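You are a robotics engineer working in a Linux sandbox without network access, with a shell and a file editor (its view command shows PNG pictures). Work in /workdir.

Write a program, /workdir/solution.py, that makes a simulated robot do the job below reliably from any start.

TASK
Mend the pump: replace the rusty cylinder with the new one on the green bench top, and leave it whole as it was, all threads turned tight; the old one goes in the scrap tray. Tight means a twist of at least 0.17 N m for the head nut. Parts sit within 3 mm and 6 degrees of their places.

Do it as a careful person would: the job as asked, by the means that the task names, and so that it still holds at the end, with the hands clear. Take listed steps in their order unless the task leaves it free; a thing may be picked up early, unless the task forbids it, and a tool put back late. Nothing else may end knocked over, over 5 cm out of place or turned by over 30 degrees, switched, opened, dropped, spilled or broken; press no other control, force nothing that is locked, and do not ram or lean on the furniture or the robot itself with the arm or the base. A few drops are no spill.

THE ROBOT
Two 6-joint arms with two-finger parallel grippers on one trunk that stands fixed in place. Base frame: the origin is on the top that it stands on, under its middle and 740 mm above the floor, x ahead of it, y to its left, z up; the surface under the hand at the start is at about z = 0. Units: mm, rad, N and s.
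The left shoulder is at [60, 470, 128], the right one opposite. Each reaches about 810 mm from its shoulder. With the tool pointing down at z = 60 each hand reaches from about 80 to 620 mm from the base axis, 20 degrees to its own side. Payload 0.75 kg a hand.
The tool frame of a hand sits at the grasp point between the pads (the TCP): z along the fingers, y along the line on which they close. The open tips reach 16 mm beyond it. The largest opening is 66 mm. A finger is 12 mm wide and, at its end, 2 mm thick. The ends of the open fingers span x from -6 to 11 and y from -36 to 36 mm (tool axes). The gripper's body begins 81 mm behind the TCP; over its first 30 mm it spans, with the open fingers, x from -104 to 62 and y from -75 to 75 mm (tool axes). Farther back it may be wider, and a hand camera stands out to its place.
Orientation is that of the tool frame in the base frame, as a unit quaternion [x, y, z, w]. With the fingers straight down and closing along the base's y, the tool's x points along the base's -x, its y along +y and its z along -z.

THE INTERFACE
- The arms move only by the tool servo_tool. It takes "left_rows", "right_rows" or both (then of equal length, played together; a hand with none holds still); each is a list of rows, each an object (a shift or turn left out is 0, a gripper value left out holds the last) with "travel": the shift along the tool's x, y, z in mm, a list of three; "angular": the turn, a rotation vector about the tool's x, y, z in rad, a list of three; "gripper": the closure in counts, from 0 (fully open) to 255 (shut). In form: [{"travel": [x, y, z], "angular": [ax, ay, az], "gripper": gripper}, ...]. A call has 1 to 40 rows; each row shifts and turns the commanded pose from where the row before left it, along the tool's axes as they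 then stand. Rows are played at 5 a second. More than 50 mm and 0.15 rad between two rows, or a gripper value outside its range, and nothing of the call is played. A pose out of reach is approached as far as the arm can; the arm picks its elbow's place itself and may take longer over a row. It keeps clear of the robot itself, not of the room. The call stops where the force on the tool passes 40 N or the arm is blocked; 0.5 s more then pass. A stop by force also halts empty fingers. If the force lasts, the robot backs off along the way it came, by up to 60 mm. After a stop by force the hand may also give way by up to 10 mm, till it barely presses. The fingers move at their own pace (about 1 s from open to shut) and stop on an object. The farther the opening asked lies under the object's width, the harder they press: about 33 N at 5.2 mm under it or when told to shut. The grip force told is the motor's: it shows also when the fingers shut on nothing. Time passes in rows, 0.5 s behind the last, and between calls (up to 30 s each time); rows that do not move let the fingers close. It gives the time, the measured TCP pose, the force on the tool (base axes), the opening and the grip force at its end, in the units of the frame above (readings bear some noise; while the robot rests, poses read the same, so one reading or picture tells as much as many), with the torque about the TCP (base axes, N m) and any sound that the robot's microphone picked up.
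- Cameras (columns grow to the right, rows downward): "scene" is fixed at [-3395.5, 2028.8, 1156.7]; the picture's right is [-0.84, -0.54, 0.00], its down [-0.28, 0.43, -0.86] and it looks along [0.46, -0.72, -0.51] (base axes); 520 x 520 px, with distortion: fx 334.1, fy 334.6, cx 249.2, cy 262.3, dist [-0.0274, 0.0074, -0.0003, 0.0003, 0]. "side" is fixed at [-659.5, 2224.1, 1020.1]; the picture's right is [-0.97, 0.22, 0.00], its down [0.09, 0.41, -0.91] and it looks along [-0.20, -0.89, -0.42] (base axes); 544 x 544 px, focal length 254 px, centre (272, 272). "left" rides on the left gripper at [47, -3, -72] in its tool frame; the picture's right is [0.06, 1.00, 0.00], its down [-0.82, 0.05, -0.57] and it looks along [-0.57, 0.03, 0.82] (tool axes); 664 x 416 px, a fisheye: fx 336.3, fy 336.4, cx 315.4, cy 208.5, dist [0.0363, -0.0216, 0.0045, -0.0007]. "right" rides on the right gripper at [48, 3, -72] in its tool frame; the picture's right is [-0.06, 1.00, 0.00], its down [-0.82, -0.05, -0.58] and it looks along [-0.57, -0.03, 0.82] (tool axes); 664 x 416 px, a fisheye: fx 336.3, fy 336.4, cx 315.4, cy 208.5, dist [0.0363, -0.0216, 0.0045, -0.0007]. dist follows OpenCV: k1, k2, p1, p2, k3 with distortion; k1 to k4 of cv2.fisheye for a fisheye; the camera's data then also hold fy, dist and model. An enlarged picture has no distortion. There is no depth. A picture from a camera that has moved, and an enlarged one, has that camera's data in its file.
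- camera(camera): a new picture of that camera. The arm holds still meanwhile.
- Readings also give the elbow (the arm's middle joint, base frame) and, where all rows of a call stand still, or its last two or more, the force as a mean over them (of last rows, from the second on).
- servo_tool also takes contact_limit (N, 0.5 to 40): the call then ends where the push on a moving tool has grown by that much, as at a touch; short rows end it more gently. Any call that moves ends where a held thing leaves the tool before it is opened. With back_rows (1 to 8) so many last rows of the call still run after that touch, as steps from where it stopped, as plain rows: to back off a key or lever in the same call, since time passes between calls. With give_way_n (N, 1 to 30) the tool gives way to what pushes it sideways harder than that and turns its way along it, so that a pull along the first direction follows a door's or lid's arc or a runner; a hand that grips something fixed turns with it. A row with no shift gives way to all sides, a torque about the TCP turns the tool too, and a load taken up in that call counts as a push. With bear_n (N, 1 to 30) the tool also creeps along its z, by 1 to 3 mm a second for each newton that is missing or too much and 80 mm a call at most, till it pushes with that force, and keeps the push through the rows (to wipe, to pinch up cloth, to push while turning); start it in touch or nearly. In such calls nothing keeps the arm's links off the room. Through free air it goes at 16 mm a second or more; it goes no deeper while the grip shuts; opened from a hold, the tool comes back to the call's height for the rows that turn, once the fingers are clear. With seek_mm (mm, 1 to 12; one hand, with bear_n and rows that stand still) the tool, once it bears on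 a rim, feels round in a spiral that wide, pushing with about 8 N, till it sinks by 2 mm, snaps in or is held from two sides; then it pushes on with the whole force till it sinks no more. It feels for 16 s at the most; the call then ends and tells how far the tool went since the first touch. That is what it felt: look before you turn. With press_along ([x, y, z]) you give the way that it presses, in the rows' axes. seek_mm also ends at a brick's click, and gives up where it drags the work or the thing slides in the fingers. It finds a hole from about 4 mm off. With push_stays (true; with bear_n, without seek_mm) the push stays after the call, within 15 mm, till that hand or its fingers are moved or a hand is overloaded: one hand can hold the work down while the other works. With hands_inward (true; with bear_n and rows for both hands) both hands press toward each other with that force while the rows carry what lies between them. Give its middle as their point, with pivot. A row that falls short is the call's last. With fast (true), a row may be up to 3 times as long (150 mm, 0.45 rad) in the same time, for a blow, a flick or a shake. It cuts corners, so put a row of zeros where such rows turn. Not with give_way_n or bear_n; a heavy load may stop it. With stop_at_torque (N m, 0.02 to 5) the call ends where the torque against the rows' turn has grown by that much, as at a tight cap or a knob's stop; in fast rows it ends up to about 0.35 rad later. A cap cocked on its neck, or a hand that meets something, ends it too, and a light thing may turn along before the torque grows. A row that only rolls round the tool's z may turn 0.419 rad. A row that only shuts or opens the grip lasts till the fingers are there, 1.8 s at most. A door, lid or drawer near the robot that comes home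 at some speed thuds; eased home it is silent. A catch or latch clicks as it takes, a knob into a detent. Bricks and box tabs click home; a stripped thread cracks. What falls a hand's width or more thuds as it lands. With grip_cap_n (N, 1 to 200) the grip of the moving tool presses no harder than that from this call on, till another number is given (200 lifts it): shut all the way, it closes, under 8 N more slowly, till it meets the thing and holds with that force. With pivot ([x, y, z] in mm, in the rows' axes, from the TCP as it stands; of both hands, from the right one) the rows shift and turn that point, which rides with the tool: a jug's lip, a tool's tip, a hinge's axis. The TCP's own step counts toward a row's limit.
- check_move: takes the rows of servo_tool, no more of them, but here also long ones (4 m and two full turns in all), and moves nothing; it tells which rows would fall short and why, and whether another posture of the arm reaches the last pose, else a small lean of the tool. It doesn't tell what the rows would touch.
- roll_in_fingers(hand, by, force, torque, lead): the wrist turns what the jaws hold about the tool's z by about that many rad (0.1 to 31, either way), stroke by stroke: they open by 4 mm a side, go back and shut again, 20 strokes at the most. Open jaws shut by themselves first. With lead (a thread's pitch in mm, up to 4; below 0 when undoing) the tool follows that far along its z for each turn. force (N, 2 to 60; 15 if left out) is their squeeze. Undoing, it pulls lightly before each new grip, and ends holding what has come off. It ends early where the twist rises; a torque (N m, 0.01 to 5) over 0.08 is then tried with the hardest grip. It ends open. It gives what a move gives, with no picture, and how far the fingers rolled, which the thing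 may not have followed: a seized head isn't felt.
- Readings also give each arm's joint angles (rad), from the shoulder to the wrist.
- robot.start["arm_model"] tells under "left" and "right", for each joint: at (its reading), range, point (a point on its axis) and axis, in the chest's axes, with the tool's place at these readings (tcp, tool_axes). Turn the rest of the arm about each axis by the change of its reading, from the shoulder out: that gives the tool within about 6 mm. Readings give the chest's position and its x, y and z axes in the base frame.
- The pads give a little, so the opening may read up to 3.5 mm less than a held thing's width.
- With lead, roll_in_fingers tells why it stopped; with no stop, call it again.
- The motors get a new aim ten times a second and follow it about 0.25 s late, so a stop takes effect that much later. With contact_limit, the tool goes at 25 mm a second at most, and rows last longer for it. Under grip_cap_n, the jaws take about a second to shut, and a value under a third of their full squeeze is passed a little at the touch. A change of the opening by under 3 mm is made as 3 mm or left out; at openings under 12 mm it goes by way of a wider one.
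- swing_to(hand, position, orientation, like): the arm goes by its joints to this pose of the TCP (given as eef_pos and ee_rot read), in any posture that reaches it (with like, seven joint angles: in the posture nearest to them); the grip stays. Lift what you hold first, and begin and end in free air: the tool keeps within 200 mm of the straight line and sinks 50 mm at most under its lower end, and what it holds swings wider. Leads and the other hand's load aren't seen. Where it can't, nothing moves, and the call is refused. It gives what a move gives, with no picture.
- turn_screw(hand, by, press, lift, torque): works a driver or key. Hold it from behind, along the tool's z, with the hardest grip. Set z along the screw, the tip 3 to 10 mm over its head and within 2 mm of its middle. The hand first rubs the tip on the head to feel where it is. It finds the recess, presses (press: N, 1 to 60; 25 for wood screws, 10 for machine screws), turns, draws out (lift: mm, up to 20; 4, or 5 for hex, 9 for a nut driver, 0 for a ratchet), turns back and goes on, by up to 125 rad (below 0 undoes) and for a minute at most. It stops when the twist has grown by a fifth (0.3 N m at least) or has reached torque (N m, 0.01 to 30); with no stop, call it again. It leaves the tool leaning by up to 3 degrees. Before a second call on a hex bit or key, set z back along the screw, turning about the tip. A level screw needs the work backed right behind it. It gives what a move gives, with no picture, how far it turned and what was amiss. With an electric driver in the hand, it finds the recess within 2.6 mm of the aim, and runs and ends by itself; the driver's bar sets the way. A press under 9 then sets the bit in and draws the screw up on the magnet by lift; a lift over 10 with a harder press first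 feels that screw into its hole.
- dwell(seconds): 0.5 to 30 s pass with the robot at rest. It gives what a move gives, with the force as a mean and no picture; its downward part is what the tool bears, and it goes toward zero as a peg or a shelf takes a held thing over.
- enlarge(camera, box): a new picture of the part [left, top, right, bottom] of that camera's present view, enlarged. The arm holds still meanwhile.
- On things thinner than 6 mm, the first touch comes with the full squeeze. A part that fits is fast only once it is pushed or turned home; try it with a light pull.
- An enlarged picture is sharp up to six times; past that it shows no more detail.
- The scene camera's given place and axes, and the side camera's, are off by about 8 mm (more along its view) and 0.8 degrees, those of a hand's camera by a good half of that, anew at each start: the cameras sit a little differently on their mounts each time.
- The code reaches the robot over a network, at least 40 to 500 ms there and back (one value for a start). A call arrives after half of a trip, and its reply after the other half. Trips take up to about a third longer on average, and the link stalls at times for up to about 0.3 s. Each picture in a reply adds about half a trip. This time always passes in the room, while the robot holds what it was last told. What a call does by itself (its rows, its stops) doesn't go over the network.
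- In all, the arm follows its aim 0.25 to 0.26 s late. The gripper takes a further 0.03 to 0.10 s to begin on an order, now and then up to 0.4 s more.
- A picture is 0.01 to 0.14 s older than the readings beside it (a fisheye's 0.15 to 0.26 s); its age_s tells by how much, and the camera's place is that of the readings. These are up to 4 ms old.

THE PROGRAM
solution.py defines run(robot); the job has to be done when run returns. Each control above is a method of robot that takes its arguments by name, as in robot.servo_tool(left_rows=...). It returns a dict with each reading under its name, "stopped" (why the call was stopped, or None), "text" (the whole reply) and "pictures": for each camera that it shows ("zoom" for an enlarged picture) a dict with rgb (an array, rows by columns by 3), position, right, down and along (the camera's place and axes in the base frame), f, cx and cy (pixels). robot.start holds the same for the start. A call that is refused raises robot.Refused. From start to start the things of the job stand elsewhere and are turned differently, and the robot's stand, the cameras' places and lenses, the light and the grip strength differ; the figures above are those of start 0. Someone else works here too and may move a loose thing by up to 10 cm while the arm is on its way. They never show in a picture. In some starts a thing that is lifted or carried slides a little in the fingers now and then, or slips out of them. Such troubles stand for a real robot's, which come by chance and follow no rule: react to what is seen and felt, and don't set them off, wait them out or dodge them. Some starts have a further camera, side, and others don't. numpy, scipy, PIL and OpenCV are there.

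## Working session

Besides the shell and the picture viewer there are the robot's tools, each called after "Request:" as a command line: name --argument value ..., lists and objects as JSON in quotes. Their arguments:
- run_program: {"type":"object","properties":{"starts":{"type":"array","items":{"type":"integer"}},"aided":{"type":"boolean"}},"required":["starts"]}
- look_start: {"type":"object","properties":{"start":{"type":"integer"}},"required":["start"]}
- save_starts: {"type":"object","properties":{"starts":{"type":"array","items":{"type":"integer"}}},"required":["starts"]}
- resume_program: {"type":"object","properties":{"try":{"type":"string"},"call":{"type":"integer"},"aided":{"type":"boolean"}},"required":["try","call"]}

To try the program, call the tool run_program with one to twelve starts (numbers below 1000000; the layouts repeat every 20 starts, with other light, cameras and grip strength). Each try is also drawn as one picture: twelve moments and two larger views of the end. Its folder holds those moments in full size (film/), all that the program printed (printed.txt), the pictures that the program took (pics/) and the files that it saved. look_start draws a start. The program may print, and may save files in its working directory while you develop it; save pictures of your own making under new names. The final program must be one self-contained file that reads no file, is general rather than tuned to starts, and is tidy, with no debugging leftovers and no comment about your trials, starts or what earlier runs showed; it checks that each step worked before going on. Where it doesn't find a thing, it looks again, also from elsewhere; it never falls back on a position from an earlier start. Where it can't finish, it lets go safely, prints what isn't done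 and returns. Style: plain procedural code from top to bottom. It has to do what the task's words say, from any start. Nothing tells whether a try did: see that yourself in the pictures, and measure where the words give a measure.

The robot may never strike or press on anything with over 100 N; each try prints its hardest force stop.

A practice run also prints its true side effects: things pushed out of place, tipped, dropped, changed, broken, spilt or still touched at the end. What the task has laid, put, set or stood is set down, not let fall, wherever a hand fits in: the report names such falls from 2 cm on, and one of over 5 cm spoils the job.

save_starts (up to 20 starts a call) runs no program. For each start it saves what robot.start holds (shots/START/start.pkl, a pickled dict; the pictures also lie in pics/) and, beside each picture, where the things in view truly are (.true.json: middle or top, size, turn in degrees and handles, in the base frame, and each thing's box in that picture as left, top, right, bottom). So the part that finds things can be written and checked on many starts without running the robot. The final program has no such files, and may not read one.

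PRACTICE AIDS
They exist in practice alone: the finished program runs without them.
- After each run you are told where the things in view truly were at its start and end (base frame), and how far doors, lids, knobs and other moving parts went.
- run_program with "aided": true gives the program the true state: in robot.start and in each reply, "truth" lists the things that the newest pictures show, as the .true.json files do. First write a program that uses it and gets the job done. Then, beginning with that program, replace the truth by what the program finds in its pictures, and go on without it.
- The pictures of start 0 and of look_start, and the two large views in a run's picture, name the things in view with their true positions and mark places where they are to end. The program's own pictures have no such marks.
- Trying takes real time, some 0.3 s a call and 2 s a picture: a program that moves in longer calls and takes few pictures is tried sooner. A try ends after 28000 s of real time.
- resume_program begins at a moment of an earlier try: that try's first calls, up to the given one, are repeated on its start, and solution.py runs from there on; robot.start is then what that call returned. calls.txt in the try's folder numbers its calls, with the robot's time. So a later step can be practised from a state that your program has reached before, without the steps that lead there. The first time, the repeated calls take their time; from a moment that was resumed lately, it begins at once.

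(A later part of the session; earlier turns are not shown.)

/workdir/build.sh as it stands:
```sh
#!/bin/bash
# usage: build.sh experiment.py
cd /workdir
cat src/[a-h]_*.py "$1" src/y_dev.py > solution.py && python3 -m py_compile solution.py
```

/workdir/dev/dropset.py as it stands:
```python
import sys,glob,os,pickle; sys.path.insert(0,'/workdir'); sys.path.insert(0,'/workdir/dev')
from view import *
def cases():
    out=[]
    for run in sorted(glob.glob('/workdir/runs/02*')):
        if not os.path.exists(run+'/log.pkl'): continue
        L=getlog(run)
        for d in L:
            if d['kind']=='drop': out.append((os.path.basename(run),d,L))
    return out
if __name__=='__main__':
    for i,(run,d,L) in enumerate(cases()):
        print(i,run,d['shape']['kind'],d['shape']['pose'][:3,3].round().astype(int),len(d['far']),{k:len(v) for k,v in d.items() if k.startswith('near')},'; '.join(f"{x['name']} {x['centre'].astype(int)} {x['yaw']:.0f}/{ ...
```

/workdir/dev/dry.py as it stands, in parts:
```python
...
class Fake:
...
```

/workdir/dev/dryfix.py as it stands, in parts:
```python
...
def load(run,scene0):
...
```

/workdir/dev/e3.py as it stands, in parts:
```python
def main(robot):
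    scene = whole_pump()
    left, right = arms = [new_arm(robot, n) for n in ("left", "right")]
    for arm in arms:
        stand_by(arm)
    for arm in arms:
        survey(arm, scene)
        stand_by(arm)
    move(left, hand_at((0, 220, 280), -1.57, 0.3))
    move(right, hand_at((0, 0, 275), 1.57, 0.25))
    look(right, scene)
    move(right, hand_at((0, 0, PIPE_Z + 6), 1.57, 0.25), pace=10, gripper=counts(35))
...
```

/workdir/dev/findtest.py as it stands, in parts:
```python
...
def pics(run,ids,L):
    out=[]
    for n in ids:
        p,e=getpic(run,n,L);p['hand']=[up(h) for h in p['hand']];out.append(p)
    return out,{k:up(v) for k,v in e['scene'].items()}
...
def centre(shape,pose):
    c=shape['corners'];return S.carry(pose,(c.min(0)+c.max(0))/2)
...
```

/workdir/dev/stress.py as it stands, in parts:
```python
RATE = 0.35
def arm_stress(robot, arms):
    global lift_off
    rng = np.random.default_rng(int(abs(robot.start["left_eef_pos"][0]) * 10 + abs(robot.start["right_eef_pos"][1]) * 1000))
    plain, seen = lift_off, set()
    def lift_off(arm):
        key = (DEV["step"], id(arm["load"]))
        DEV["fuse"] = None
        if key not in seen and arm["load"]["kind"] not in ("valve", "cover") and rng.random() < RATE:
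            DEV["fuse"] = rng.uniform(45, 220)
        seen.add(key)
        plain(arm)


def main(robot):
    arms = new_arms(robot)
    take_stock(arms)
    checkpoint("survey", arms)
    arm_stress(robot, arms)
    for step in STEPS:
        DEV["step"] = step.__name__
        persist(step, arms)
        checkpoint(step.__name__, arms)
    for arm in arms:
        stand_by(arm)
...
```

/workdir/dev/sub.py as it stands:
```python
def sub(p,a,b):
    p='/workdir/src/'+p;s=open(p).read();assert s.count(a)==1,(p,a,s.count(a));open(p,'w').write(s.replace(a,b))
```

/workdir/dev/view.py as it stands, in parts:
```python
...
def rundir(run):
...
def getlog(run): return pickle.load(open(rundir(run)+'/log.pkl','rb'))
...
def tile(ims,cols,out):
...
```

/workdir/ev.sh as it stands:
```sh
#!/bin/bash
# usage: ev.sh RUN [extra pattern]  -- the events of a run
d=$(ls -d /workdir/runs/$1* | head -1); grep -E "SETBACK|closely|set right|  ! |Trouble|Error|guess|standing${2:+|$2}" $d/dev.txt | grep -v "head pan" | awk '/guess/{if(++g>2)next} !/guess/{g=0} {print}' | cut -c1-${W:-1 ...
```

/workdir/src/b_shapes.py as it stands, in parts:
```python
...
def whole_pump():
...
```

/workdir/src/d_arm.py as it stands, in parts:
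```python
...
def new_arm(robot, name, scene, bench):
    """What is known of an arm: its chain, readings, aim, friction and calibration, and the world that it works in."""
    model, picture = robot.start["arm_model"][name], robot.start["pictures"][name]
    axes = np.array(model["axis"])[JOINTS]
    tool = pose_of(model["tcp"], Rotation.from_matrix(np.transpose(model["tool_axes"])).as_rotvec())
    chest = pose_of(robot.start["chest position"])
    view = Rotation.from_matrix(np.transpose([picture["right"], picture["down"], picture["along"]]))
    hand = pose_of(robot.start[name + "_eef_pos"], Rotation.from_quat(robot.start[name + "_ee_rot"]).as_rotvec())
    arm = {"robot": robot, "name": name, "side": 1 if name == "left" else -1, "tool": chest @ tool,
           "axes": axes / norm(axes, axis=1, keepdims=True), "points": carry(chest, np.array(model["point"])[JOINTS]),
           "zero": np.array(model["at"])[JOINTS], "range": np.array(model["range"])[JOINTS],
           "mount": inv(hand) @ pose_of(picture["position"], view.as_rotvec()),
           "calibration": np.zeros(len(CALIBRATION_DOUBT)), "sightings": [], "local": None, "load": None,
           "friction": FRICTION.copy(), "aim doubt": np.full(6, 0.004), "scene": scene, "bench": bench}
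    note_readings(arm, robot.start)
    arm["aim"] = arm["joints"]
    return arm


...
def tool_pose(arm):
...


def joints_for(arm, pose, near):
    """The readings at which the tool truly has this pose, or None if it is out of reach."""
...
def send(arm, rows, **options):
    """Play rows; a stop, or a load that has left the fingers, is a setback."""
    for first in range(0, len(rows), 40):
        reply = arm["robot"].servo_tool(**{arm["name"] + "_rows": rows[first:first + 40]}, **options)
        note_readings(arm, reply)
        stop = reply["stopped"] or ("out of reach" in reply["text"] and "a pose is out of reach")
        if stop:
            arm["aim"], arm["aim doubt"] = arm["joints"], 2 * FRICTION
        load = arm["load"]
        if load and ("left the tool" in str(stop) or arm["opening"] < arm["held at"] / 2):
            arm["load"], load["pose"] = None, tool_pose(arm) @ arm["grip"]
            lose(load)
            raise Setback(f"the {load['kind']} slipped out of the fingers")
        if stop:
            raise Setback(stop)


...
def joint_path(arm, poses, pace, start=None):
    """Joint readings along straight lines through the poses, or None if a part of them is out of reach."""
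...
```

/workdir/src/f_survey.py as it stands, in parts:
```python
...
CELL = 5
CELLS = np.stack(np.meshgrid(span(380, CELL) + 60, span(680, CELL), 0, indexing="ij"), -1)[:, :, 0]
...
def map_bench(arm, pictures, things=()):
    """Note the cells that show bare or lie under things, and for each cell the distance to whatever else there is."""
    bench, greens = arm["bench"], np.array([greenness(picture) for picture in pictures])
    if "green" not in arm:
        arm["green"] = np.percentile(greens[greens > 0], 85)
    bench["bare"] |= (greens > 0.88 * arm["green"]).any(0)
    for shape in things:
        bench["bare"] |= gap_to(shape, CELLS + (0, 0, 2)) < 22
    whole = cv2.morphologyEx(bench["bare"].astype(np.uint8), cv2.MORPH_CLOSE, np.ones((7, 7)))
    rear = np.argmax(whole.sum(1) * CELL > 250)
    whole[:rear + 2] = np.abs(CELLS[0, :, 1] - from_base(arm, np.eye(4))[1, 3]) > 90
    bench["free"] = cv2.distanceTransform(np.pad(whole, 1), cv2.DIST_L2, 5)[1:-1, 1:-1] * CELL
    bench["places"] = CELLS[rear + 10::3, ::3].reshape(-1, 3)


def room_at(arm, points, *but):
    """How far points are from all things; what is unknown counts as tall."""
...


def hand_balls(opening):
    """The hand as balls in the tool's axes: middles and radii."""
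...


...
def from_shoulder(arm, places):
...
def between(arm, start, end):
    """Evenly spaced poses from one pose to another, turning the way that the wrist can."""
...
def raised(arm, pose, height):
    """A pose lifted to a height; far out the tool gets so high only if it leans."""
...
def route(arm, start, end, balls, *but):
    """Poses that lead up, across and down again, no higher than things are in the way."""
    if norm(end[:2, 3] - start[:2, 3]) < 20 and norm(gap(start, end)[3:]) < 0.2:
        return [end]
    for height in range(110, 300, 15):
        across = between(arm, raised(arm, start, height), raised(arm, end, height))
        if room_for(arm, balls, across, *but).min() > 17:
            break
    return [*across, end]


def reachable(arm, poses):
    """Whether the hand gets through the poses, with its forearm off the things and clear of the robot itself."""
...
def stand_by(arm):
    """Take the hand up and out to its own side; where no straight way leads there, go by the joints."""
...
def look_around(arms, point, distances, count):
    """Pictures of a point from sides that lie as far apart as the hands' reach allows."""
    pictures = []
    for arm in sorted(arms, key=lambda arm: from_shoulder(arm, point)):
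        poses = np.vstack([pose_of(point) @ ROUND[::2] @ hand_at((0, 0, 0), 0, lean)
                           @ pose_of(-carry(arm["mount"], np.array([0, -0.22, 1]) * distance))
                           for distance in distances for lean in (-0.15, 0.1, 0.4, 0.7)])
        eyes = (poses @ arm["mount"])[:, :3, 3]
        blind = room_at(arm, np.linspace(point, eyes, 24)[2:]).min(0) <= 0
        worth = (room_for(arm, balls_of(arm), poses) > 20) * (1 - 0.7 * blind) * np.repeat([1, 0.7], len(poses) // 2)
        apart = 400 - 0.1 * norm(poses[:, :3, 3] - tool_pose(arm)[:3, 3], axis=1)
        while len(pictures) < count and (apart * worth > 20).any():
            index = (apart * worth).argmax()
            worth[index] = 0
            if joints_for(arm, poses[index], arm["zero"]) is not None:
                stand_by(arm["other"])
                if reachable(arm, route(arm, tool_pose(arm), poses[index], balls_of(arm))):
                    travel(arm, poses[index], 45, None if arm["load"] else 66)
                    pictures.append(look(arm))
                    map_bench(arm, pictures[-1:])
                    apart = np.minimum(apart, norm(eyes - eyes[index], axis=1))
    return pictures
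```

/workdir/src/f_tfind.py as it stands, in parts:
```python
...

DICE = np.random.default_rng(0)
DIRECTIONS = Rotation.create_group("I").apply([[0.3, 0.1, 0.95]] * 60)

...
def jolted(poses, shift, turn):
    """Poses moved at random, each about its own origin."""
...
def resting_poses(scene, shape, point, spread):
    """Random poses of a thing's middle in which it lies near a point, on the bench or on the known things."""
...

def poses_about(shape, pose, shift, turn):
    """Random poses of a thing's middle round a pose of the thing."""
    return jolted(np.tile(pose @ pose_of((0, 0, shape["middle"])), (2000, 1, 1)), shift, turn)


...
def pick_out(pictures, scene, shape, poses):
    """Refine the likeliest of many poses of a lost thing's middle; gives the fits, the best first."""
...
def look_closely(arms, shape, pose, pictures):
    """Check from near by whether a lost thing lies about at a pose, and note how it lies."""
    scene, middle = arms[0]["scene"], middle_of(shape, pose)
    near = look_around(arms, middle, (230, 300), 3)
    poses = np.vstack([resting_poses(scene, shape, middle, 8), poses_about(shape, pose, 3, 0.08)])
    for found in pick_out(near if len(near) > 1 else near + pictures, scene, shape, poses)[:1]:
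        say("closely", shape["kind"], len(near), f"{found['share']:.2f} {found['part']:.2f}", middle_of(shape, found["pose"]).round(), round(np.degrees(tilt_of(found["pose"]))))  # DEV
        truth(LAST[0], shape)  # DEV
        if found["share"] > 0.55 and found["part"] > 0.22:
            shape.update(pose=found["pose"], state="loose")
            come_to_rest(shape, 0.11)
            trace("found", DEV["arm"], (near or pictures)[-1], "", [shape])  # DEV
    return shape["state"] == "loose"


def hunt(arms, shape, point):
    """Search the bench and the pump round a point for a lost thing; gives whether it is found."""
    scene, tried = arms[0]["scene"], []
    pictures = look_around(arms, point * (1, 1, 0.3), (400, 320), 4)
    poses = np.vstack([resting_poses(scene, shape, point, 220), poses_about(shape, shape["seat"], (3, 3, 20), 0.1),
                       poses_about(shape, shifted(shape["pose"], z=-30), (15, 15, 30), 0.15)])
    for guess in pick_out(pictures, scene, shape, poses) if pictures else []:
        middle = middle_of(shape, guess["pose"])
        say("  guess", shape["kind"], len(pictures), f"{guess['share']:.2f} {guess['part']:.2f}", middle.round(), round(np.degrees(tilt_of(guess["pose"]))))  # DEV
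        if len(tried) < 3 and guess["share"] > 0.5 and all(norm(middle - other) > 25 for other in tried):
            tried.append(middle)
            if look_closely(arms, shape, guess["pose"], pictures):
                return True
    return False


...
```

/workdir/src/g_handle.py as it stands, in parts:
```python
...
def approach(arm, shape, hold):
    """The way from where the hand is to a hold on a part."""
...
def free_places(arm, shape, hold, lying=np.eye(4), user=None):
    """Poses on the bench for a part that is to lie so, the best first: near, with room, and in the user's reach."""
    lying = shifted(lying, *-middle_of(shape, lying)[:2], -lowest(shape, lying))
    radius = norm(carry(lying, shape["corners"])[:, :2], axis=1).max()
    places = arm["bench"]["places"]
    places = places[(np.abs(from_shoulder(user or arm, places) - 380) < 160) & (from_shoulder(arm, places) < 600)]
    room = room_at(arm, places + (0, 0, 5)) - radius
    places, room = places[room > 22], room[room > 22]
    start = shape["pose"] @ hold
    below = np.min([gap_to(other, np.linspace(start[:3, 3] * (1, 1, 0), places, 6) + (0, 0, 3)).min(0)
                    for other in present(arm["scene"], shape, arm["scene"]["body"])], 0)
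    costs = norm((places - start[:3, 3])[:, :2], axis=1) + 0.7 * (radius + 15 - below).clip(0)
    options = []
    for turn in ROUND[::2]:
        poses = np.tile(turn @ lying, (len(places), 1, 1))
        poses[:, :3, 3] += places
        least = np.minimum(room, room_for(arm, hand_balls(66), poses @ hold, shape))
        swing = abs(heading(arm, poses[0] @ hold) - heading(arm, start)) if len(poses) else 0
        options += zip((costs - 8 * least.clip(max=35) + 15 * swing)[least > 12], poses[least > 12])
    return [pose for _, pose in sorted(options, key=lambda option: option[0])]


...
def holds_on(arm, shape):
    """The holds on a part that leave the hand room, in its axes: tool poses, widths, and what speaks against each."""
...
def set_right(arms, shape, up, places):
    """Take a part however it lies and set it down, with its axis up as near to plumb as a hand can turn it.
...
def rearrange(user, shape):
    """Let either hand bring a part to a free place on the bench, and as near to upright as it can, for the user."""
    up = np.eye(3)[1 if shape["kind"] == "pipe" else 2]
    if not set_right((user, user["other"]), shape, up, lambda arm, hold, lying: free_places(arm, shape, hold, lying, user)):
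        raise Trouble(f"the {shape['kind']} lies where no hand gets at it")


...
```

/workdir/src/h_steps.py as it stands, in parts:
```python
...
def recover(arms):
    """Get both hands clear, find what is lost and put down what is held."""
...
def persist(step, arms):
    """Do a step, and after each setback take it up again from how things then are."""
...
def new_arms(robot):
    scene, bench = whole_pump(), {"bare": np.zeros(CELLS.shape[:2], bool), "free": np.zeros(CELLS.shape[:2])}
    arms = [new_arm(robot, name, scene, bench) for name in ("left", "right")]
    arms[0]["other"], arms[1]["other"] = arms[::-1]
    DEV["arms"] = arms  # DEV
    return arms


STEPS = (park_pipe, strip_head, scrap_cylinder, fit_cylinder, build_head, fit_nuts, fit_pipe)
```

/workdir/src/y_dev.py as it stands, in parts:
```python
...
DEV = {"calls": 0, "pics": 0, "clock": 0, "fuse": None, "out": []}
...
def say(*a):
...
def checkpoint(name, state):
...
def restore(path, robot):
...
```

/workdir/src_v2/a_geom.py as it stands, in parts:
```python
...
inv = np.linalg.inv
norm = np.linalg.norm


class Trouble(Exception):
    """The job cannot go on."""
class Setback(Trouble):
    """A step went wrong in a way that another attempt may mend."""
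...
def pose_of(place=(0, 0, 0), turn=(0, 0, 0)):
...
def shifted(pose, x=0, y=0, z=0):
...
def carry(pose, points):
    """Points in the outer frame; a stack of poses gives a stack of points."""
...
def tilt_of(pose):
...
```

```bash
cd /workdir; for r in 026_start45 026_start46; do W=150 ./ev.sh $r | grep -v "^  " | uniq -f3 | head -42; echo; done; ls runs | tail -5
```

```text
[30 p14]   standing tray 0.79 1105 [148. 261.  12.] 1
[30 p14]   standing cylinder 0.74 287 [ -34. -307.   25.] 0
[123 p29]   ! servo_tool DEV DROP: the held thing left the tool ['heard: thud']
[123 p29] SETBACK strip_head the nut slipped out of the fingers
[136 p33]   guess nut 4 0.48 0.31 [262. -40.   7.] 109
[136 p33]   guess nut 4 0.48 0.24 [ 53. 164.  11.] 78
[157 p40] closely nut 3 0.59 0.40 [105.  73.  12.] 66
[171 p43]   ! servo_tool DEV DROP: the held thing left the tool []
[171 p43] SETBACK strip_head the gasket slipped out of the fingers
[184 p47]   guess cover 4 0.53 0.22 [139. -46.  32.] 72
[193 p50] closely cover 3 0.40 0.22 [146. -36.  28.] 133
[193 p50]   guess cover 4 0.49 0.19 [174. -44.  32.] 71
[193 p50]   guess cover 4 0.46 0.19 [184. -43.  31.] 109
[222 p59] closely cover 1 0.34 0.13 [ 276. -133.   43.] 111
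[222 p59]   guess cover 4 0.43 0.15 [278. -62.  31.] 74
[222 p59]   guess cover 4 0.39 0.15 [ 263. -173.   29.] 73
[256 p70] closely cover 0 0.59 0.26 [ 296. -188.   27.] 17
[269 p74]   guess gasket 4 0.52 0.11 [-11. -83. 215.] 162
[279 p77] closely gasket 3 0.49 0.25 [-22. -90. 234.] 106
[279 p77]   guess gasket 4 0.56 0.01 [   5. -115.  141.] 23
[288 p80] closely gasket 3 0.78 0.11 [  14. -106.  141.] 133
[288 p80]   guess gasket 4 0.41 0.02 [   5. -138.  127.] 23
[288 p80]   guess gasket 4 0.29 0.10 [182. 276.  29.] 37
<run_path>.Trouble: the cover lies where no hand gets at it

[30 p14]   standing tray 0.75 1052 [181. 109.  12.] 1
[30 p14]   standing cylinder 0.71 541 [  36. -257.   26.] 0
[137 p34]   ! servo_tool DEV DROP: the held thing left the tool []
[137 p34] SETBACK strip_head the gasket slipped out of the fingers
[150 p38]   guess cover 4 0.89 0.46 [150. 391.  11.] 0
[159 p41] closely cover 3 0.65 0.44 [150. 391.  11.] 1
[171 p45]   guess gasket 4 0.90 0.47 [ 82. 106.   7.] 8
[181 p48] closely gasket 3 0.90 0.57 [ 81. 107.   7.] 10
[195 p51]   ! servo_tool DEV DROP: the held thing left the tool ['heard: thud']
[195 p51] SETBACK strip_head the plate slipped out of the fingers
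[208 p55]   guess plate 4 0.85 0.51 [130. 215.   4.] 180
[217 p58] closely plate 3 0.80 0.46 [130. 215.   4.] 180
[229 p62]   guess valve 4 0.82 0.42 [201. 200.   7.] 175
[238 p65] closely valve 3 0.83 0.37 [201. 200.   7.] 176
[275 p73]   ! servo_tool DEV DROP: the held thing left the tool []
[275 p73] SETBACK fit_cylinder the cylinder slipped out of the fingers
[288 p77]   guess cylinder 4 0.71 0.43 [  29. -263.   26.] 1
[297 p80] closely cylinder 3 0.67 0.40 [  29. -263.   25.] 0
[333 p89] set right plate left width 55.5 pick -38.0 set -90.0 tilt 180.0 to 52.0 [227. 507.  40.] fails 0.0
[355 p94] SETBACK build_head the plate is not where it was
[366 p96]   ! servo_tool stopped in row 11 (left hand): the force on the tool passed its limit at 53 N (the readings are from after the stop); the com
[366 p96] SETBACK build_head stopped in row 11 (left hand): the force on the tool passed its limit at 53 N (the readings are from after the stop); the
[375 p98]   ! servo_tool stopped in row 11 (left hand): the force on the tool passed its limit at 52 N (the readings are from after the stop); the com
[375 p98] SETBACK build_head stopped in row 11 (left hand): the force on the tool passed its limit at 52 N (the readings are from after the stop); the
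[384 p100]   ! servo_tool stopped in row 11 (left hand): the force on the tool passed its limit at 53 N (the readings are from after the stop); the co
[384 p100] SETBACK build_head stopped in row 11 (left hand): the force on the tool passed its limit at 53 N (the readings are from after the stop); th
[393 p102]   ! servo_tool stopped in row 11 (left hand): the force on the tool passed its limit at 52 N (the readings are from after the stop); the co
[393 p102] SETBACK build_head stopped in row 11 (left hand): the force on the tool passed its limit at 52 N (the readings are from after the stop); th
[402 p104]   ! servo_tool stopped in row 10 (left hand): the force on the tool passed its limit at 49 N (the readings are from after the stop); the co
[402 p104] SETBACK build_head stopped in row 10 (left hand): the force on the tool passed its limit at 49 N (the readings are from after the stop); th
[411 p106]   ! servo_tool stopped in row 10 (left hand): the force on the tool passed its limit at 46 N (the readings are from after the stop); the co
[411 p106] SETBACK build_head stopped in row 10 (left hand): the force on the tool passed its limit at 46 N (the readings are from after the stop); th
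[420 p108]   ! servo_tool stopped in row 11 (left hand): the force on the tool passed its limit at 46 N (the readings are from after the stop); the co
[420 p108] SETBACK build_head stopped in row 11 (left hand): the force on the tool passed its limit at 46 N (the readings are from after the stop); th
[429 p110]   ! servo_tool stopped in row 10 (left hand): the force on the tool passed its limit at 54 N (the readings are from after the stop); the co
[429 p110] SETBACK build_head stopped in row 10 (left hand): the force on the tool passed its limit at 54 N (the readings are from after the stop); th
[438 p112]   ! servo_tool stopped in row 11 (left hand): the force on the tool passed its limit at 46 N (the readings are from after the stop); the co
[438 p112] SETBACK build_head stopped in row 11 (left hand): the force on the tool passed its limit at 46 N (the readings are from after the stop); th
<run_path>.Trouble: there were too many setbacks

026_start45
026_start46
026_start47
026_start48
026_start49
```

```bash
cd /workdir && export OMP_NUM_THREADS=1 && ls runs/026_start47 runs/026_start48; cat runs/026_start47/printed.txt 2>/dev/null | head -5; tail -3 runs/026_start47/calls.txt 2>/dev/null | cut -c1-200; python3 - <<'E'
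import pickle,numpy as np
L=pickle.load(open('runs/026_start46/log.pkl','rb'))
for d in L:
    if d['kind']=='call' and d['call'] in (355,356,357,359,361,363,366,367,375) and d['name']=='servo_tool':
        r=d['reply'];print(d['call'],r['left_eef_pos'],r['left_ee_rot'],r['left_ft_force'],r['left_elbow'],r['left_joint angles'],len(d['args'].get('left_rows',[])))
E
python3 dev/view.py 026_start45 a.png 2 1 raw 44-47; python3 dev/view.py 026_start46 b.png 2 1 93-96
```

```text
runs/026_start47:
pics
printed.txt
solution.py

runs/026_start48:
pics
printed.txt
solution.py
356 [318.6, 586.5, 72.0] [0.191, 0.677, -0.181, 0.687] [0.6, -2.5, -0.5] [131.0, 648.0, 366.9] [-1.192, 0.478, 0.0, 2.517, 1.419, 1.602, -3.014] 2
357 [275.9, 610.7, 71.5] [0.191, 0.677, -0.181, 0.688] [1.1, -1.3, -0.9] [95.0, 661.1, 365.0] [-1.391, 0.49, 0.0, 2.475, 1.223, 1.642, -2.995] 8
363 [374.7, 581.0, 330.1] [0.498, 0.864, 0.03, -0.068] [-0.1, -0.3, -0.2] [119.1, 484.9, 428.0] [-0.257, 0.003, 0.0, 1.229, -0.15, 1.96, -1.356] 23
366 [371.2, 538.9, 334.2] [0.2, 0.976, 0.001, -0.087] [-0.6, -0.6, 1.6] [128.0, 482.0, 425.9] [-0.176, 0.033, 0.0, 1.182, -0.077, 2.089, -0.614] 23
367 [228.7, 343.7, 317.4] [0.301, 0.954, 0.012, 0.001] [1.2, -1.2, 2.2] [2.1, 515.3, 425.1] [0.665, -0.438, 0.0, 1.696, -0.024, 1.89, 0.045] 14
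375 [372.1, 539.7, 334.1] [0.203, 0.976, 0.001, -0.085] [2.8, -0.3, 4.5] [128.1, 482.0, 426.0] [-0.18, 0.033, 0.0, 1.18, -0.075, 2.084, -0.621] 23
```

View /workdir/v/a.png

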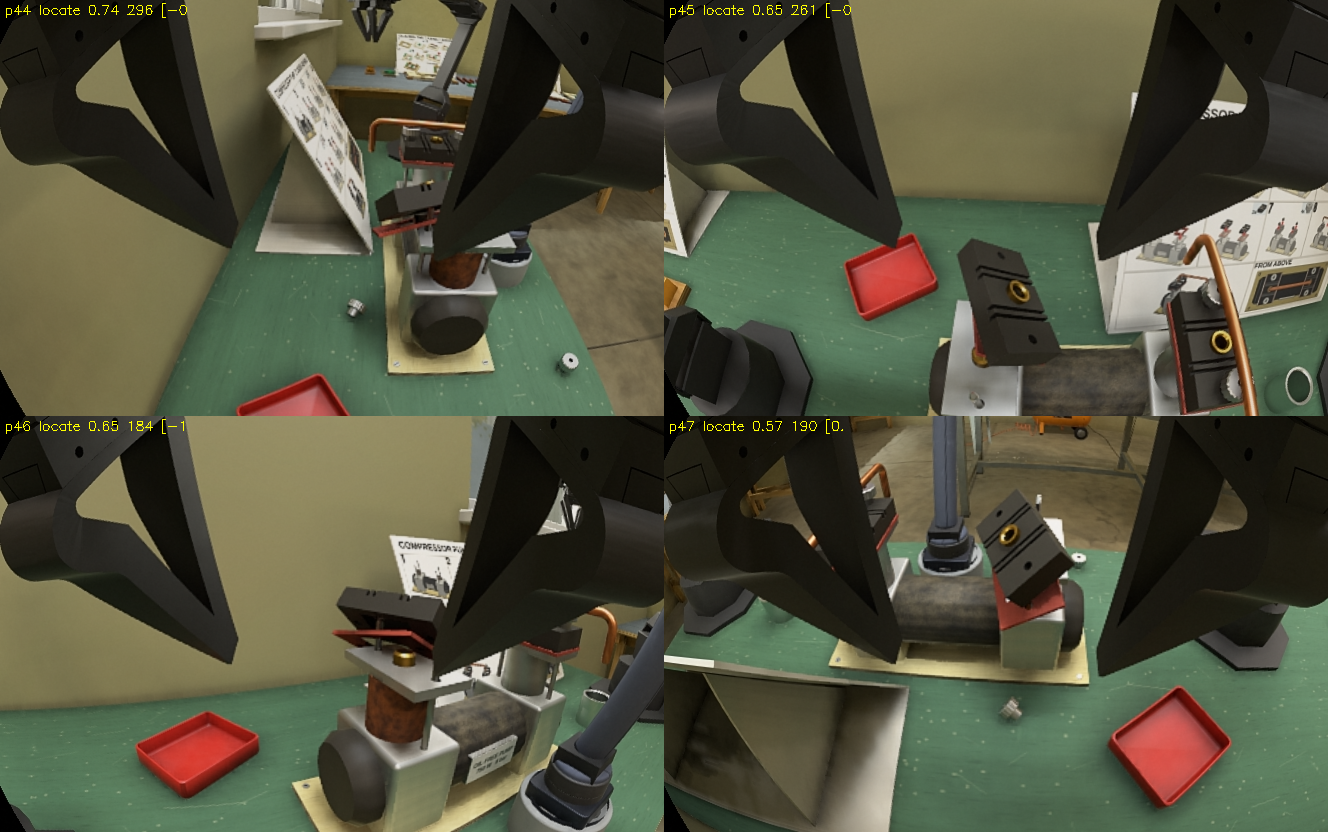

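View /workdir/v/b.png

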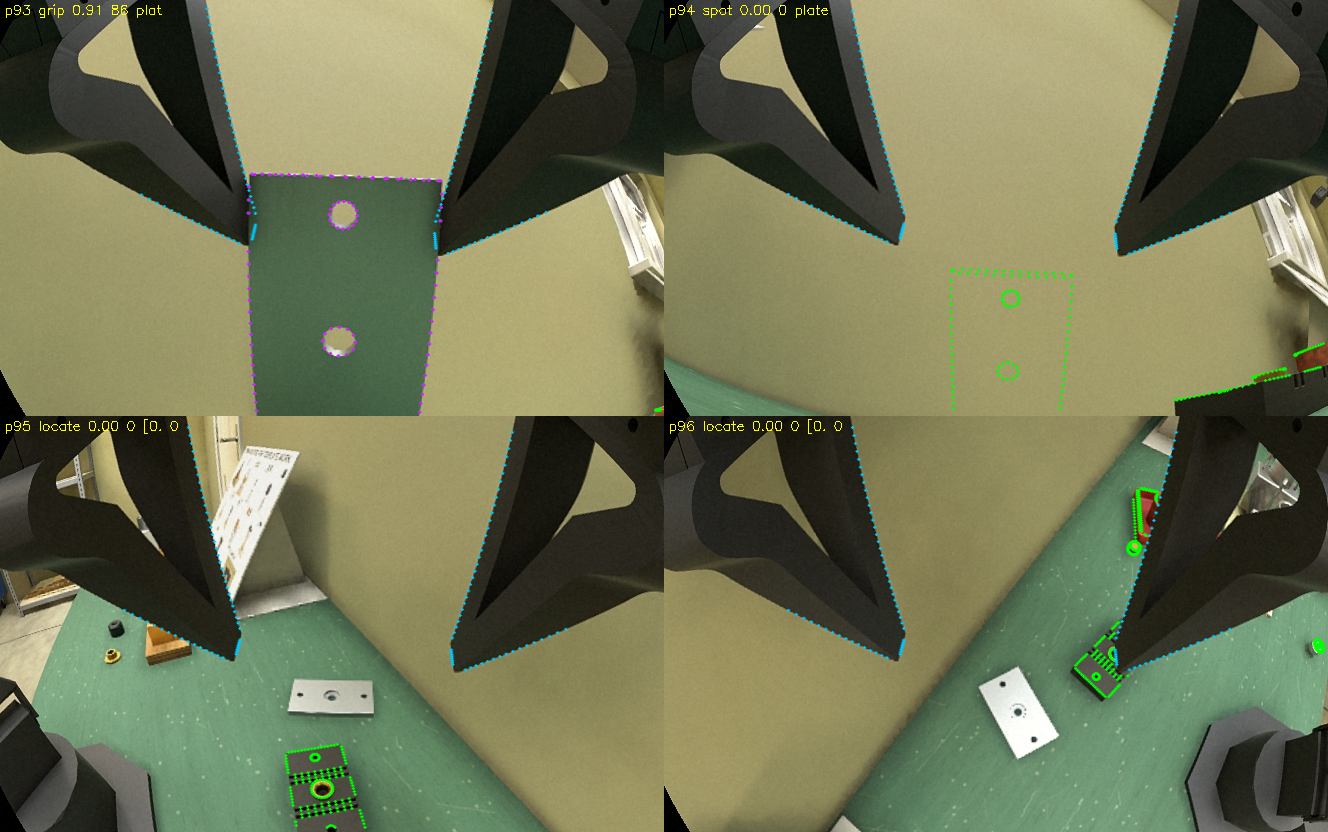

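```bash
cd /workdir/dev && export OMP_NUM_THREADS=1 && cat > t46.py <<'E'
from findtest import *
import dry
L=getlog('026_start46');arms=S.restore('/workdir/runs/026_start46/ck_call366.pkl',dry.Fake());a=arms[0]
c=[d for d in L if d['kind']=='call' and d['call']==366][0];prev=[d for d in L if d['kind']=='call' and d['call']==363][0]
a['joints']=np.array(prev['reply']['left_joint angles'])[S.JOINTS];p=S.tool_pose(a);b=S.hand_balls(66)
print('front of the bare bench',S.CELLS[a['bench']['bare'].sum(1)>30][:,0,0].max())
for i,r in enumerate(c['args']['left_rows'][:14]):
    p=p@S.pose_of(r['travel'],r['angular']);x=S.carry(p,b[:,:3])[:,0]+b[:,3];print(i+1,p[:3,3].round(),round(x.max()),b[x.argmax()],end=' | ' if i%2==0 else '\n')
L=getlog('026_start45');arms=S.restore('/workdir/runs/026_start45/ck_call171.pkl',dry.Fake());sc=arms[0]['scene']
print(sc['cover',1]['pose'].round(2))
for d in L:
    if d.get('pic')==44: print([(x['name'],x['centre'],x['yaw'],x['tilt']) for x in d['truth'] if x['name'] in('head cover','head gasket')])
E
python3 t46.py
```

```text
front of the bare bench 320.0
1 [200. 551. 330.] 283 [   0.   45. -100.   36.] | 2 [200. 551. 330.] 283 [   0.   45. -100.   36.]
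3 [204. 545. 327.] 294 [ -78.    0. -110.   32.] | 4 [205. 539. 327.] 302 [ -78.    0. -110.   32.]
5 [206. 534. 328.] 310 [ -78.    0. -110.   32.] | 6 [206. 528. 328.] 317 [ -78.    0. -110.   32.]
7 [207. 523. 328.] 323 [ -78.    0. -110.   32.] | 8 [208. 517. 328.] 328 [ -78.    0. -110.   32.]
9 [208. 512. 328.] 332 [ -78.    0. -110.   32.] | 10 [209. 506. 328.] 334 [ -78.    0. -110.   32.]
11 [210. 501. 328.] 336 [ -78.    0. -110.   32.] | 12 [211. 495. 329.] 336 [ -78.    0. -110.   32.]
13 [210. 490. 326.] 335 [ -78.    0. -110.   32.] | 14 [207. 484. 334.] 325 [ -78.    0. -110.   32.]
[[  0.84  -0.54   0.01 120.8 ]
 [  0.54   0.84   0.01  79.44]
 [ -0.01   0.     1.   216.7 ]
 [  0.     0.     0.     1.  ]]
[('head gasket', [168.0, 112.0, 159.0], -86.0, 34), ('head cover', [164.0, 107.0, 186.0], -71.0, 42), ('head gasket', [125.0, -65.0, 160.0], -90.0, 0), ('head cover', [125.0, -65.0, 175.0], -90.0, 0)]
```

```bash
cd /workdir/dev && export OMP_NUM_THREADS=1 && cat > t45.py <<'E'
from findtest import *
import dry
L=getlog('026_start45');arms=S.restore('/workdir/runs/026_start45/ck_call171.pkl',dry.Fake());sc=arms[0]['scene']
P,_=pics('026_start45',[44,45,46,47],L)
kind=sys.argv[1];shape=sc[kind,1];tr={'cover':(39,77,186),'gasket':(43,82,159)}[kind]
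show=lambda fits:' | '.join(f"{S.norm(centre(shape,f['pose'])-tr):.0f}mm {np.degrees(S.tilt_of(f['pose'])):.0f} {f['share']:.2f} {f['part']:.2f}" for f in fits)
for name,gen in (('ledge60',lambda:S.resting_poses(sc,shape,shape['seat'][:3,3],60)),
                 ('about',lambda:np.vstack([S.poses_about(shape,shape['seat'],(30,25,15),0.4) for _ in range(50)])),
                 ('exact',lambda:S.jolted(np.tile(S.pose_of(tr),(20000,1,1)),3,0.5))):
    for seed in range(2):
        t=time.time();print(kind,name,show(S.pick_out(P,sc,shape,gen())[:2]),f'{time.time()-t:.0f}s',flush=True)
E
python3 t45.py cover > /tmp/a.txt & python3 t45.py gasket; wait; cat /tmp/a.txt
```

```text
gasket ledge60 1mm 146 0.47 0.20 | 1mm 34 0.43 0.20 4s
gasket ledge60 197mm 26 0.49 0.02 | 54mm 139 0.35 0.07 3s
gasket about 1mm 34 0.46 0.22 | 45mm 52 0.35 0.16 3s
gasket about 60mm 51 0.47 0.15 | 1mm 34 0.44 0.21 2s
gasket exact 1mm 34 0.44 0.21 | 6mm 68 0.27 0.09 1s
gasket exact 1mm 34 0.44 0.21 | 16mm 15 0.39 0.23 0s
cover ledge60 161mm 83 0.34 0.10 | 81mm 80 0.36 0.17 4s
cover ledge60 161mm 82 0.48 0.14 | 55mm 78 0.38 0.18 3s
cover about 1mm 42 0.76 0.41 | 37mm 50 0.34 0.14 3s
cover about 1mm 42 0.76 0.41 | 69mm 78 0.39 0.20 3s
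cover exact 1mm 42 0.76 0.41 | 4mm 89 0.24 0.10 1s
cover exact 1mm 42 0.76 0.41 | 8mm 61 0.27 0.12 1s
```

```bash
cd /workdir/dev && export OMP_NUM_THREADS=1 && python3 - <<'E'
from sub import sub
sub('f_tfind.py','''def poses_about(shape, pose, shift, turn):''','''def poses_about(shape, pose, shift, turn, count=2000):''')
sub('f_tfind.py','''(2000, 1, 1)), shift, turn)''','''(count, 1, 1)), shift, turn)''')
sub('f_tfind.py','''    poses = np.vstack([resting_poses(scene, shape, point, 220), poses_about(shape, shape["seat"], (3, 3, 20), 0.1),
                       poses_about(shape, shifted(shape["pose"], z=-30), (15, 15, 30), 0.15)])
    for guess in pick_out(pictures, scene, shape, poses) if pictures else []:
''','''    perched = np.vstack([poses_about(shape, shape["seat"], (3, 3, 20), 0.1),
                         poses_about(shape, shape["seat"], (30, 25, 15), 0.4, 100000),
                         poses_about(shape, shifted(shape["pose"], z=-30), (15, 15, 30), 0.2, 10000)])
    guesses = [guess for poses in (resting_poses(scene, shape, point, 220), perched) if pictures
               for guess in pick_out(pictures, scene, shape, poses)]
    for guess in sorted(guesses, key=lambda guess: -guess["merit"]):
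''')
sub('f_tfind.py','''        if found["share"] > 0.55 and found["part"] > 0.22:''','''        if found["share"] > (0.55 if len(near) > 1 else 0.7) and found["part"] > 0.22:''')
sub('f_survey.py','''    rear = np.argmax(whole.sum(1) * CELL > 250)
''','''    rear, front = np.flatnonzero(whole.sum(1) * CELL > 250)[[0, -1]]
''')
sub('f_survey.py','''    bench["places"] = CELLS[rear + 10::3, ::3].reshape(-1, 3)''','''    bench["places"], bench["wall"] = CELLS[rear + 10::3, ::3].reshape(-1, 3), CELLS[front, 0, 0]''')
sub('f_survey.py','''    """Poses that lead up, across and down again, no higher than things are in the way."""''','''    """Poses that lead up, across and down again, clear of the wall and no higher than things are in the way."""''')
sub('f_survey.py','''        across = between(arm, raised(arm, start, height), raised(arm, end, height))
''','''        across = np.array(between(arm, raised(arm, start, height), raised(arm, end, height)))
        front = (carry(across, balls[:, :3])[..., 0] + balls[:, 3]).max(1)
        across[:, 0, 3] -= (front + 18 - arm["bench"]["wall"]).clip(0)
''')
sub('f_survey.py','''        apart = 400 - 0.1''','''        worth *= DICE.uniform(0.8, 1, len(poses))
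        apart = 400 - 0.1''')
sub('f_tfind.py','''DICE = np.random.default_rng(0)
''','')
sub('a_geom.py','''norm = np.linalg.norm
''','''norm = np.linalg.norm
DICE = np.random.default_rng(0)
''')
sub('h_steps.py','''    scene, bench = whole_pump(), {"bare": np.zeros(CELLS.shape[:2], bool), "free": np.zeros(CELLS.shape[:2])}
''','''    scene = whole_pump()
    bench = {"bare": np.zeros(CELLS.shape[:2], bool), "free": np.zeros(CELLS.shape[:2]), "wall": np.inf}
''')
sub('d_arm.py','''        if stop:
            raise Setback(stop)
''','''        if stop:
            arm["stops"] += 1
            raise Setback(stop) if arm["stops"] < 5 else Trouble(f"the {arm['name']} arm is stopped again and again")
''')
sub('d_arm.py','''"scene": scene, "bench": bench}''','''"stops": 0, "scene": scene, "bench": bench}''')
E
cd .. && ./build.sh dev/stress.py && cd dev && cat > walls.py <<'E'
from findtest import *
import dry
for run in sys.argv[1:]:
    arms=S.restore(rundir(run)+'/ck_survey.pkl',dry.Fake());S.map_bench(arms[0],[],[]) if 0 else None
    b=arms[0]['bench']['bare'];w=cv2.morphologyEx(b.astype(np.uint8),cv2.MORPH_CLOSE,np.ones((7,7)));n=w.sum(1)*5;f=np.flatnonzero(n>250)[-1]
    print(run,S.CELLS[f,0,0]+S.DEV['origin'][0],n[f-3:f+6])
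E
python3 walls.py 024_start41 025_start42 025_start43 026_start44 026_start45 026_start46
```

```text
024_start41 440.0 [765 765 770 770 100   0   0   0   0]
025_start42 495.0 [740 760 765 280   0   0   0   0   0]
025_start43 440.0 [790 790 785 775   5   0   0   0   0]
026_start44 440.0 [780 910 895 885  20   0   0   0   0]
026_start45 445.0 [925 925 925 340   0   0   0   0   0]
026_start46 495.0 [920 925 930 540   0   0   0   0   0]
```

```bash
cd /workdir && cat > res.sh <<'E'
#!/bin/bash
# usage: res.sh RUN CHECKPOINT FIRST_STEP [LAST_STEP]
d=$(ls -d /workdir/runs/$1* | head -1)
cat > /workdir/dev/resume.py <<F
def main(robot):
    arms = DEV["arms"] = restore("$d/ck_$2.pkl", robot)
    for arm in arms:
        arm.setdefault("stops", 0)
    map_bench(arms[0], [], []) if False else None
    if "wall" not in arms[0]["bench"]:
        arms[0]["bench"]["wall"] = 315
    names = [step.__name__ for step in STEPS]
    try:
        recover(arms)
    except Setback as s:
        say("SETBACK in recover", s)
        recover(arms)
    for step in STEPS[names.index("$3"):names.index("${4:-fit_pipe}") + 1]:
        persist(step, arms)
        checkpoint(step.__name__, arms)
    for arm in arms:
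        stand_by(arm)
    print("done")
F
/workdir/build.sh dev/resume.py
E
chmod +x res.sh && ./res.sh 026_start45 call171 strip_head strip_head
```

```text
(no output)
```

Request:
resume_program --try "026_start45" --call 171 --aided true

```text
start 45: the program ran to its end; ended at 581 s after 56 calls; force stops 0; side effects: none; picture: runs/027_start45/film.png
truly, at the start (base frame, mm): cylinder middle [91.0, -277.0, 25.0], turned 2.0 degrees; valve plate middle [125.0, 125.0, 154.0], turned -90.0 degrees; head gasket middle [125.0, 125.0, 160.0], turned -90.0 degrees; head cover middle [125.0, 125.0, 176.0], turned -90.0 degrees; cylinder middle [125.0, -65.0, 125.0], turned -90.0 degrees; valve plate middle [125.0, -65.0, 154.0], turned -90.0 degrees; head gasket middle [125.0, -65.0, 160.0], turned -90.0 degrees; head cover middle [125.0, -65.0, 175.0], turned -90.0 degrees; copper pipe middle [125.0, 30.0, 203.0], turned -90.0 degrees; head nut middle [164.0, 125.0, 194.0], turned -90.0 degrees; head nut middle [164.0, -65.0, 194.0], turned -90.0 degrees; rusty cylinder middle [125.0, 125.0, 125.0], turned -90.0 degrees; pump scrap top [273.0, 291.0, 4.0], turned -56.0 degrees; leaflet middle [316.0, -221.0, 133.0], turned -86.0 degrees; scrap tray middle [273.0, 291.0, 13.0], turned -56.0 degrees
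truly, at the end (base frame, mm): cylinder middle [91.0, -277.0, 25.0], turned 2.0 degrees; valve plate middle [125.0, 125.0, 155.0], turned -89.0 degrees; outlet valve middle [125.0, 125.0, 162.0], turned -89.0 degrees; head gasket middle [168.0, 112.0, 159.0], turned -86.0 degrees; head cover middle [164.0, 107.0, 186.0], turned -71.0 degrees; cylinder middle [125.0, -65.0, 125.0], turned -90.0 degrees; valve plate middle [125.0, -65.0, 154.0], turned -90.0 degrees; head gasket middle [125.0, -65.0, 160.0], turned -90.0 degrees; head cover middle [125.0, -65.0, 175.0], turned -90.0 degrees; copper pipe middle [125.0, -66.0, 189.0], turned 180.0 degrees; head nut middle [-45.0, 204.0, 10.0], turned 64.0 degrees; head nut middle [232.0, 108.0, 11.0], turned 167.0 degrees; head nut middle [86.0, -65.0, 194.0], turned -90.0 degrees; head nut middle [164.0, -65.0, 194.0], turned -90.0 degrees; rusty cylinder middle [125.0, 125.0, 125.0], turned -90.0 degrees; pump scrap top [273.0, 291.0, 4.0], turned -56.0 degrees
EXC Trouble('the cover lies where no hand gets at it')
```

```bash
cd /workdir && export OMP_NUM_THREADS=1 && cut -c1-150 runs/027_start45/dev.txt | grep -v "locate\|^  \|Trace" | head -30; cd dev; cat > t45b.py <<'E'
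from findtest import *
import dry
L=getlog('027_start45');arms=S.restore('/workdir/runs/026_start45/ck_call171.pkl',dry.Fake());sc=arms[0]['scene'];a=arms[0]
d=[d for d in L if d['kind']=='found'][0];c=sc['cover',1];c.update(pose=d['extra'][0]['pose'],state='loose',tumbled=True);a['bench']['wall']=315
print(c['pose'].round(2));h=S.holds_on(a,c);print(len(h),sorted(round(x[2]) for x in h)[:5])
E
python3 t45b.py
```

```text
[13 p4]   guess cover 4 0.77 0.41 [ 38.  78. 184.] 42
[22 p7] closely cover 3 0.68 0.44 [ 37.  79. 184.] 42
[22 p7]    truth head cover [ 39  77 186] -71/42
[22 p7]    found left 
[34 p11]   guess gasket 4 0.67 0.14 [ 43.  81. 162.] 29
[43 p14] closely gasket 3 0.68 0.31 [ 43.  82. 159.] 34
[43 p14]    truth head gasket [ 43  82 159] -86/34; head cover [ 39  77 186] -71/42
[43 p14]    found left 
<run_path>.Trouble: the cover lies where no hand gets at it

[[  0.93  -0.24   0.27  33.05]
 [  0.36   0.7   -0.62  88.04]
 [ -0.04   0.67   0.74 172.97]
 [  0.     0.     0.     1.  ]]
48 [4, 4, 5, 5, 5]
```

```bash
cd /workdir/dev && export OMP_NUM_THREADS=1 && cat >> t45b.py <<'E'
d=[d for d in L if d['kind']=='found'][1];g=sc['gasket',1];g.update(pose=d['extra'][0]['pose'],state='loose',tumbled=True)
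h=S.holds_on(a,c);print('with gasket',len(h))
for hold,w,cost in h[::3]:
    t=c['pose']@hold
    print(w,round(cost),t[:3,3].round(),t[:3,2].round(2),[(S.joints_for(b,t,b['zero']) is not None,S.joint_path(b,S.approach(b,c,hold),45) is not None,S.reachable(b,S.approach(b,c,hold))) for b in arms])
print([l for l in open(rundir('027_start45')+'/dev.txt') if 'line' in l or 'check_move' in l][-8:])
E
python3 t45b.py | tail -20 | cut -c1-400
```

```text
 [  0.36   0.7   -0.62  88.04]
 [ -0.04   0.67   0.74 172.97]
 [  0.     0.     0.     1.  ]]
48 [4, 4, 5, 5, 5]
with gasket 41
55.5 19 [ 25.  67. 192.] [-0.85  0.18 -0.49] [(True, False, False), (False, False, False)]
55.5 16 [  9.  58. 196.] [ 0.23  0.71 -0.66] [(False, False, False), (True, True, True)]
55.5 18 [ 18.  69. 187.] [-0.85  0.18 -0.49] [(True, False, False), (False, False, False)]
55.5 11 [ 52.  77. 192.] [-0.78  0.27 -0.56] [(False, False, False), (False, False, False)]
55.5 10 [ 50.  77. 190.] [-0.78  0.27 -0.56] [(True, False, False), (False, False, False)]
55.5 11 [ 36.  71. 192.] [ 0.35  0.71 -0.61] [(False, False, False), (True, True, True)]
55.5 10 [ 37.  73. 190.] [ 0.35  0.71 -0.61] [(False, False, False), (True, True, True)]
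55.5 13 [ 73.  90. 186.] [-0.78  0.27 -0.56] [(False, False, False), (False, False, False)]
55.5 21 [ 76.  83. 194.] [-0.78  0.27 -0.56] [(False, False, False), (False, False, False)]
55.5 11 [ 59.  82. 189.] [ 0.23  0.71 -0.66] [(False, False, False), (True, True, True)]
55.5 13 [ 69.  85. 189.] [-0.78  0.27 -0.56] [(False, False, False), (False, False, False)]
55.5 12 [ 34.  66. 196.] [-0.02  0.69 -0.73] [(False, False, False), (True, True, True)]
55.5 11 [ 47.  74. 193.] [-0.85  0.18 -0.49] [(True, False, False), (False, False, False)]
55.5 5 [ 34.  73. 189.] [-0.02  0.69 -0.73] [(False, False, False), (True, True, True)]
['  File "solution.py", line 2113, in run\n', '  File "solution.py", line 1991, in main\n', '  File "solution.py", line 1938, in persist\n', '  File "solution.py", line 1736, in strip_head\n', '  File "solution.py", line 1697, in put_aside\n', '  File "solution.py", line 1563, in make_ready\n', '  File "solution.py", line 1543, in rearrange\n']
```

```bash
cd /workdir/dev && export OMP_NUM_THREADS=1 && python3 - <<'E'
s=open('t45b.py').read().split("for hold,w,cost")[0].replace("print(c['pose'].round(2));","")
s+='''
fd=S.first_deliverable
def spy(arm,shape,hold,poses):
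    r=fd(arm,shape,hold,poses)
    ik=sum(S.joints_for(arm,p@hold,arm['zero']) is not None for p in poses[::5])
    print(arm['name'],len(poses),'ik',ik,np.unique([p[:2,3].round(-1) for p in poses],axis=0).tolist()[:8] if poses else '',r is not None);return r
S.first_deliverable=spy
S.confirm=lambda *a:None
try: S.rearrange(a,c)
except S.Trouble as e: print(e)
print([l for l in S.DEV['out'] if 'set right' in l])
'''
open('t45c.py','w').write(s)
E
python3 t45c.py | uniq | head -12 | cut -c1-250; grep -c check_move ../runs/027_start45/calls.txt; grep "  ! check" ../runs/027_start45/dev.txt | cut -c1-250 | tail -4
```

```text
48 [4, 4, 5, 5, 5]
with gasket 41
right 0 ik 0  False
the cover lies where no hand gets at it
[]
40
```

```bash
cd /workdir/dev && export OMP_NUM_THREADS=1 && python3 - <<'E'
from sub import sub
sub('g_handle.py','''    places = places[(np.abs(from_shoulder(user or arm, places) - 380) < 160) & (from_shoulder(arm, places) < 600)]
    room = room_at(arm, places + (0, 0, 5)) - radius
    places, room = places[room > 22], room[room > 22]
''','''    places = places[(np.abs(from_shoulder(user or arm, places) - 390) < 170) & (from_shoulder(arm, places) < 680)]
    room = room_at(arm, places + (0, 0, 5)) - radius
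    places, room = places[room > 6], room[room > 6]
''')
sub('g_handle.py','''        options += zip((costs - 8 * least.clip(max=35) + 15 * swing)[least > 12], poses[least > 12])''',
'''        options += zip((costs + 0.4 * (35 - least).clip(0) ** 2 + 15 * swing)[least > 6], poses[least > 6])''')
sub('g_handle.py','''    if not set_right((user, user["other"]), shape, up, lambda arm, hold, lying: free_places(arm, shape, hold, lying, user)):
        raise Trouble(f"the {shape['kind']} lies where no hand gets at it")''',
'''    for next_user in (user, None) if shape["tumbled"] else (user,):
        if set_right((user, user["other"]), shape, up,
                     lambda arm, hold, lying: free_places(arm, shape, hold, lying, next_user)):
            return
    raise Trouble(f"the {shape['kind']} lies where no hand gets at it")''')
E
cd .. && ./res.sh 026_start45 call171 strip_head && cd dev && python3 t45c.py | uniq | head -12 | cut -c1-250
```

```text
48 [4, 4, 5, 5, 5]
with gasket 41
right 141 ik 2 [[-160.0, 80.0], [-140.0, 80.0], [-140.0, 100.0], [180.0, 20.0], [180.0, 40.0], [180.0, 130.0], [190.0, 20.0], [190.0, 40.0]] False
right 137 ik 3 [[-160.0, 80.0], [-140.0, 80.0], [-140.0, 100.0], [180.0, 20.0], [180.0, 40.0], [180.0, 130.0], [190.0, 20.0], [190.0, 40.0]] False
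right 135 ik 2 [[-140.0, 80.0], [-140.0, 100.0], [180.0, 20.0], [180.0, 40.0], [180.0, 130.0], [190.0, 20.0], [190.0, 40.0], [190.0, 60.0]] False
right 132 ik 1 [[-160.0, 90.0], [-150.0, 90.0], [-140.0, 90.0], [-140.0, 100.0], [170.0, 30.0], [180.0, 30.0], [180.0, 40.0], [190.0, 30.0]] False
right 116 ik 1 [[-160.0, 80.0], [-140.0, 80.0], [-140.0, 100.0], [170.0, 20.0], [170.0, 40.0], [190.0, 20.0], [190.0, 40.0], [190.0, 50.0]] False
right 73 ik 1 [[-160.0, 80.0], [-140.0, 80.0], [-140.0, 100.0], [180.0, 20.0], [180.0, 40.0], [180.0, 130.0], [190.0, 20.0], [190.0, 40.0]] False
right 131 ik 0 [[-160.0, 90.0], [-150.0, 90.0], [-140.0, 90.0], [-140.0, 100.0], [170.0, 30.0], [180.0, 30.0], [180.0, 40.0], [190.0, 30.0]] False
right 137 ik 1 [[-140.0, 80.0], [-140.0, 100.0], [180.0, 20.0], [180.0, 40.0], [180.0, 130.0], [190.0, 20.0], [190.0, 40.0], [190.0, 60.0]] False
right 74 ik 1 [[-160.0, 80.0], [-140.0, 80.0], [-140.0, 100.0], [180.0, 20.0], [180.0, 40.0], [180.0, 130.0], [190.0, 20.0], [190.0, 40.0]] False
right 64 ik 0 [[-160.0, 80.0], [-140.0, 80.0], [-140.0, 100.0], [180.0, 20.0], [180.0, 40.0], [180.0, 130.0], [190.0, 20.0], [190.0, 40.0]] False
```

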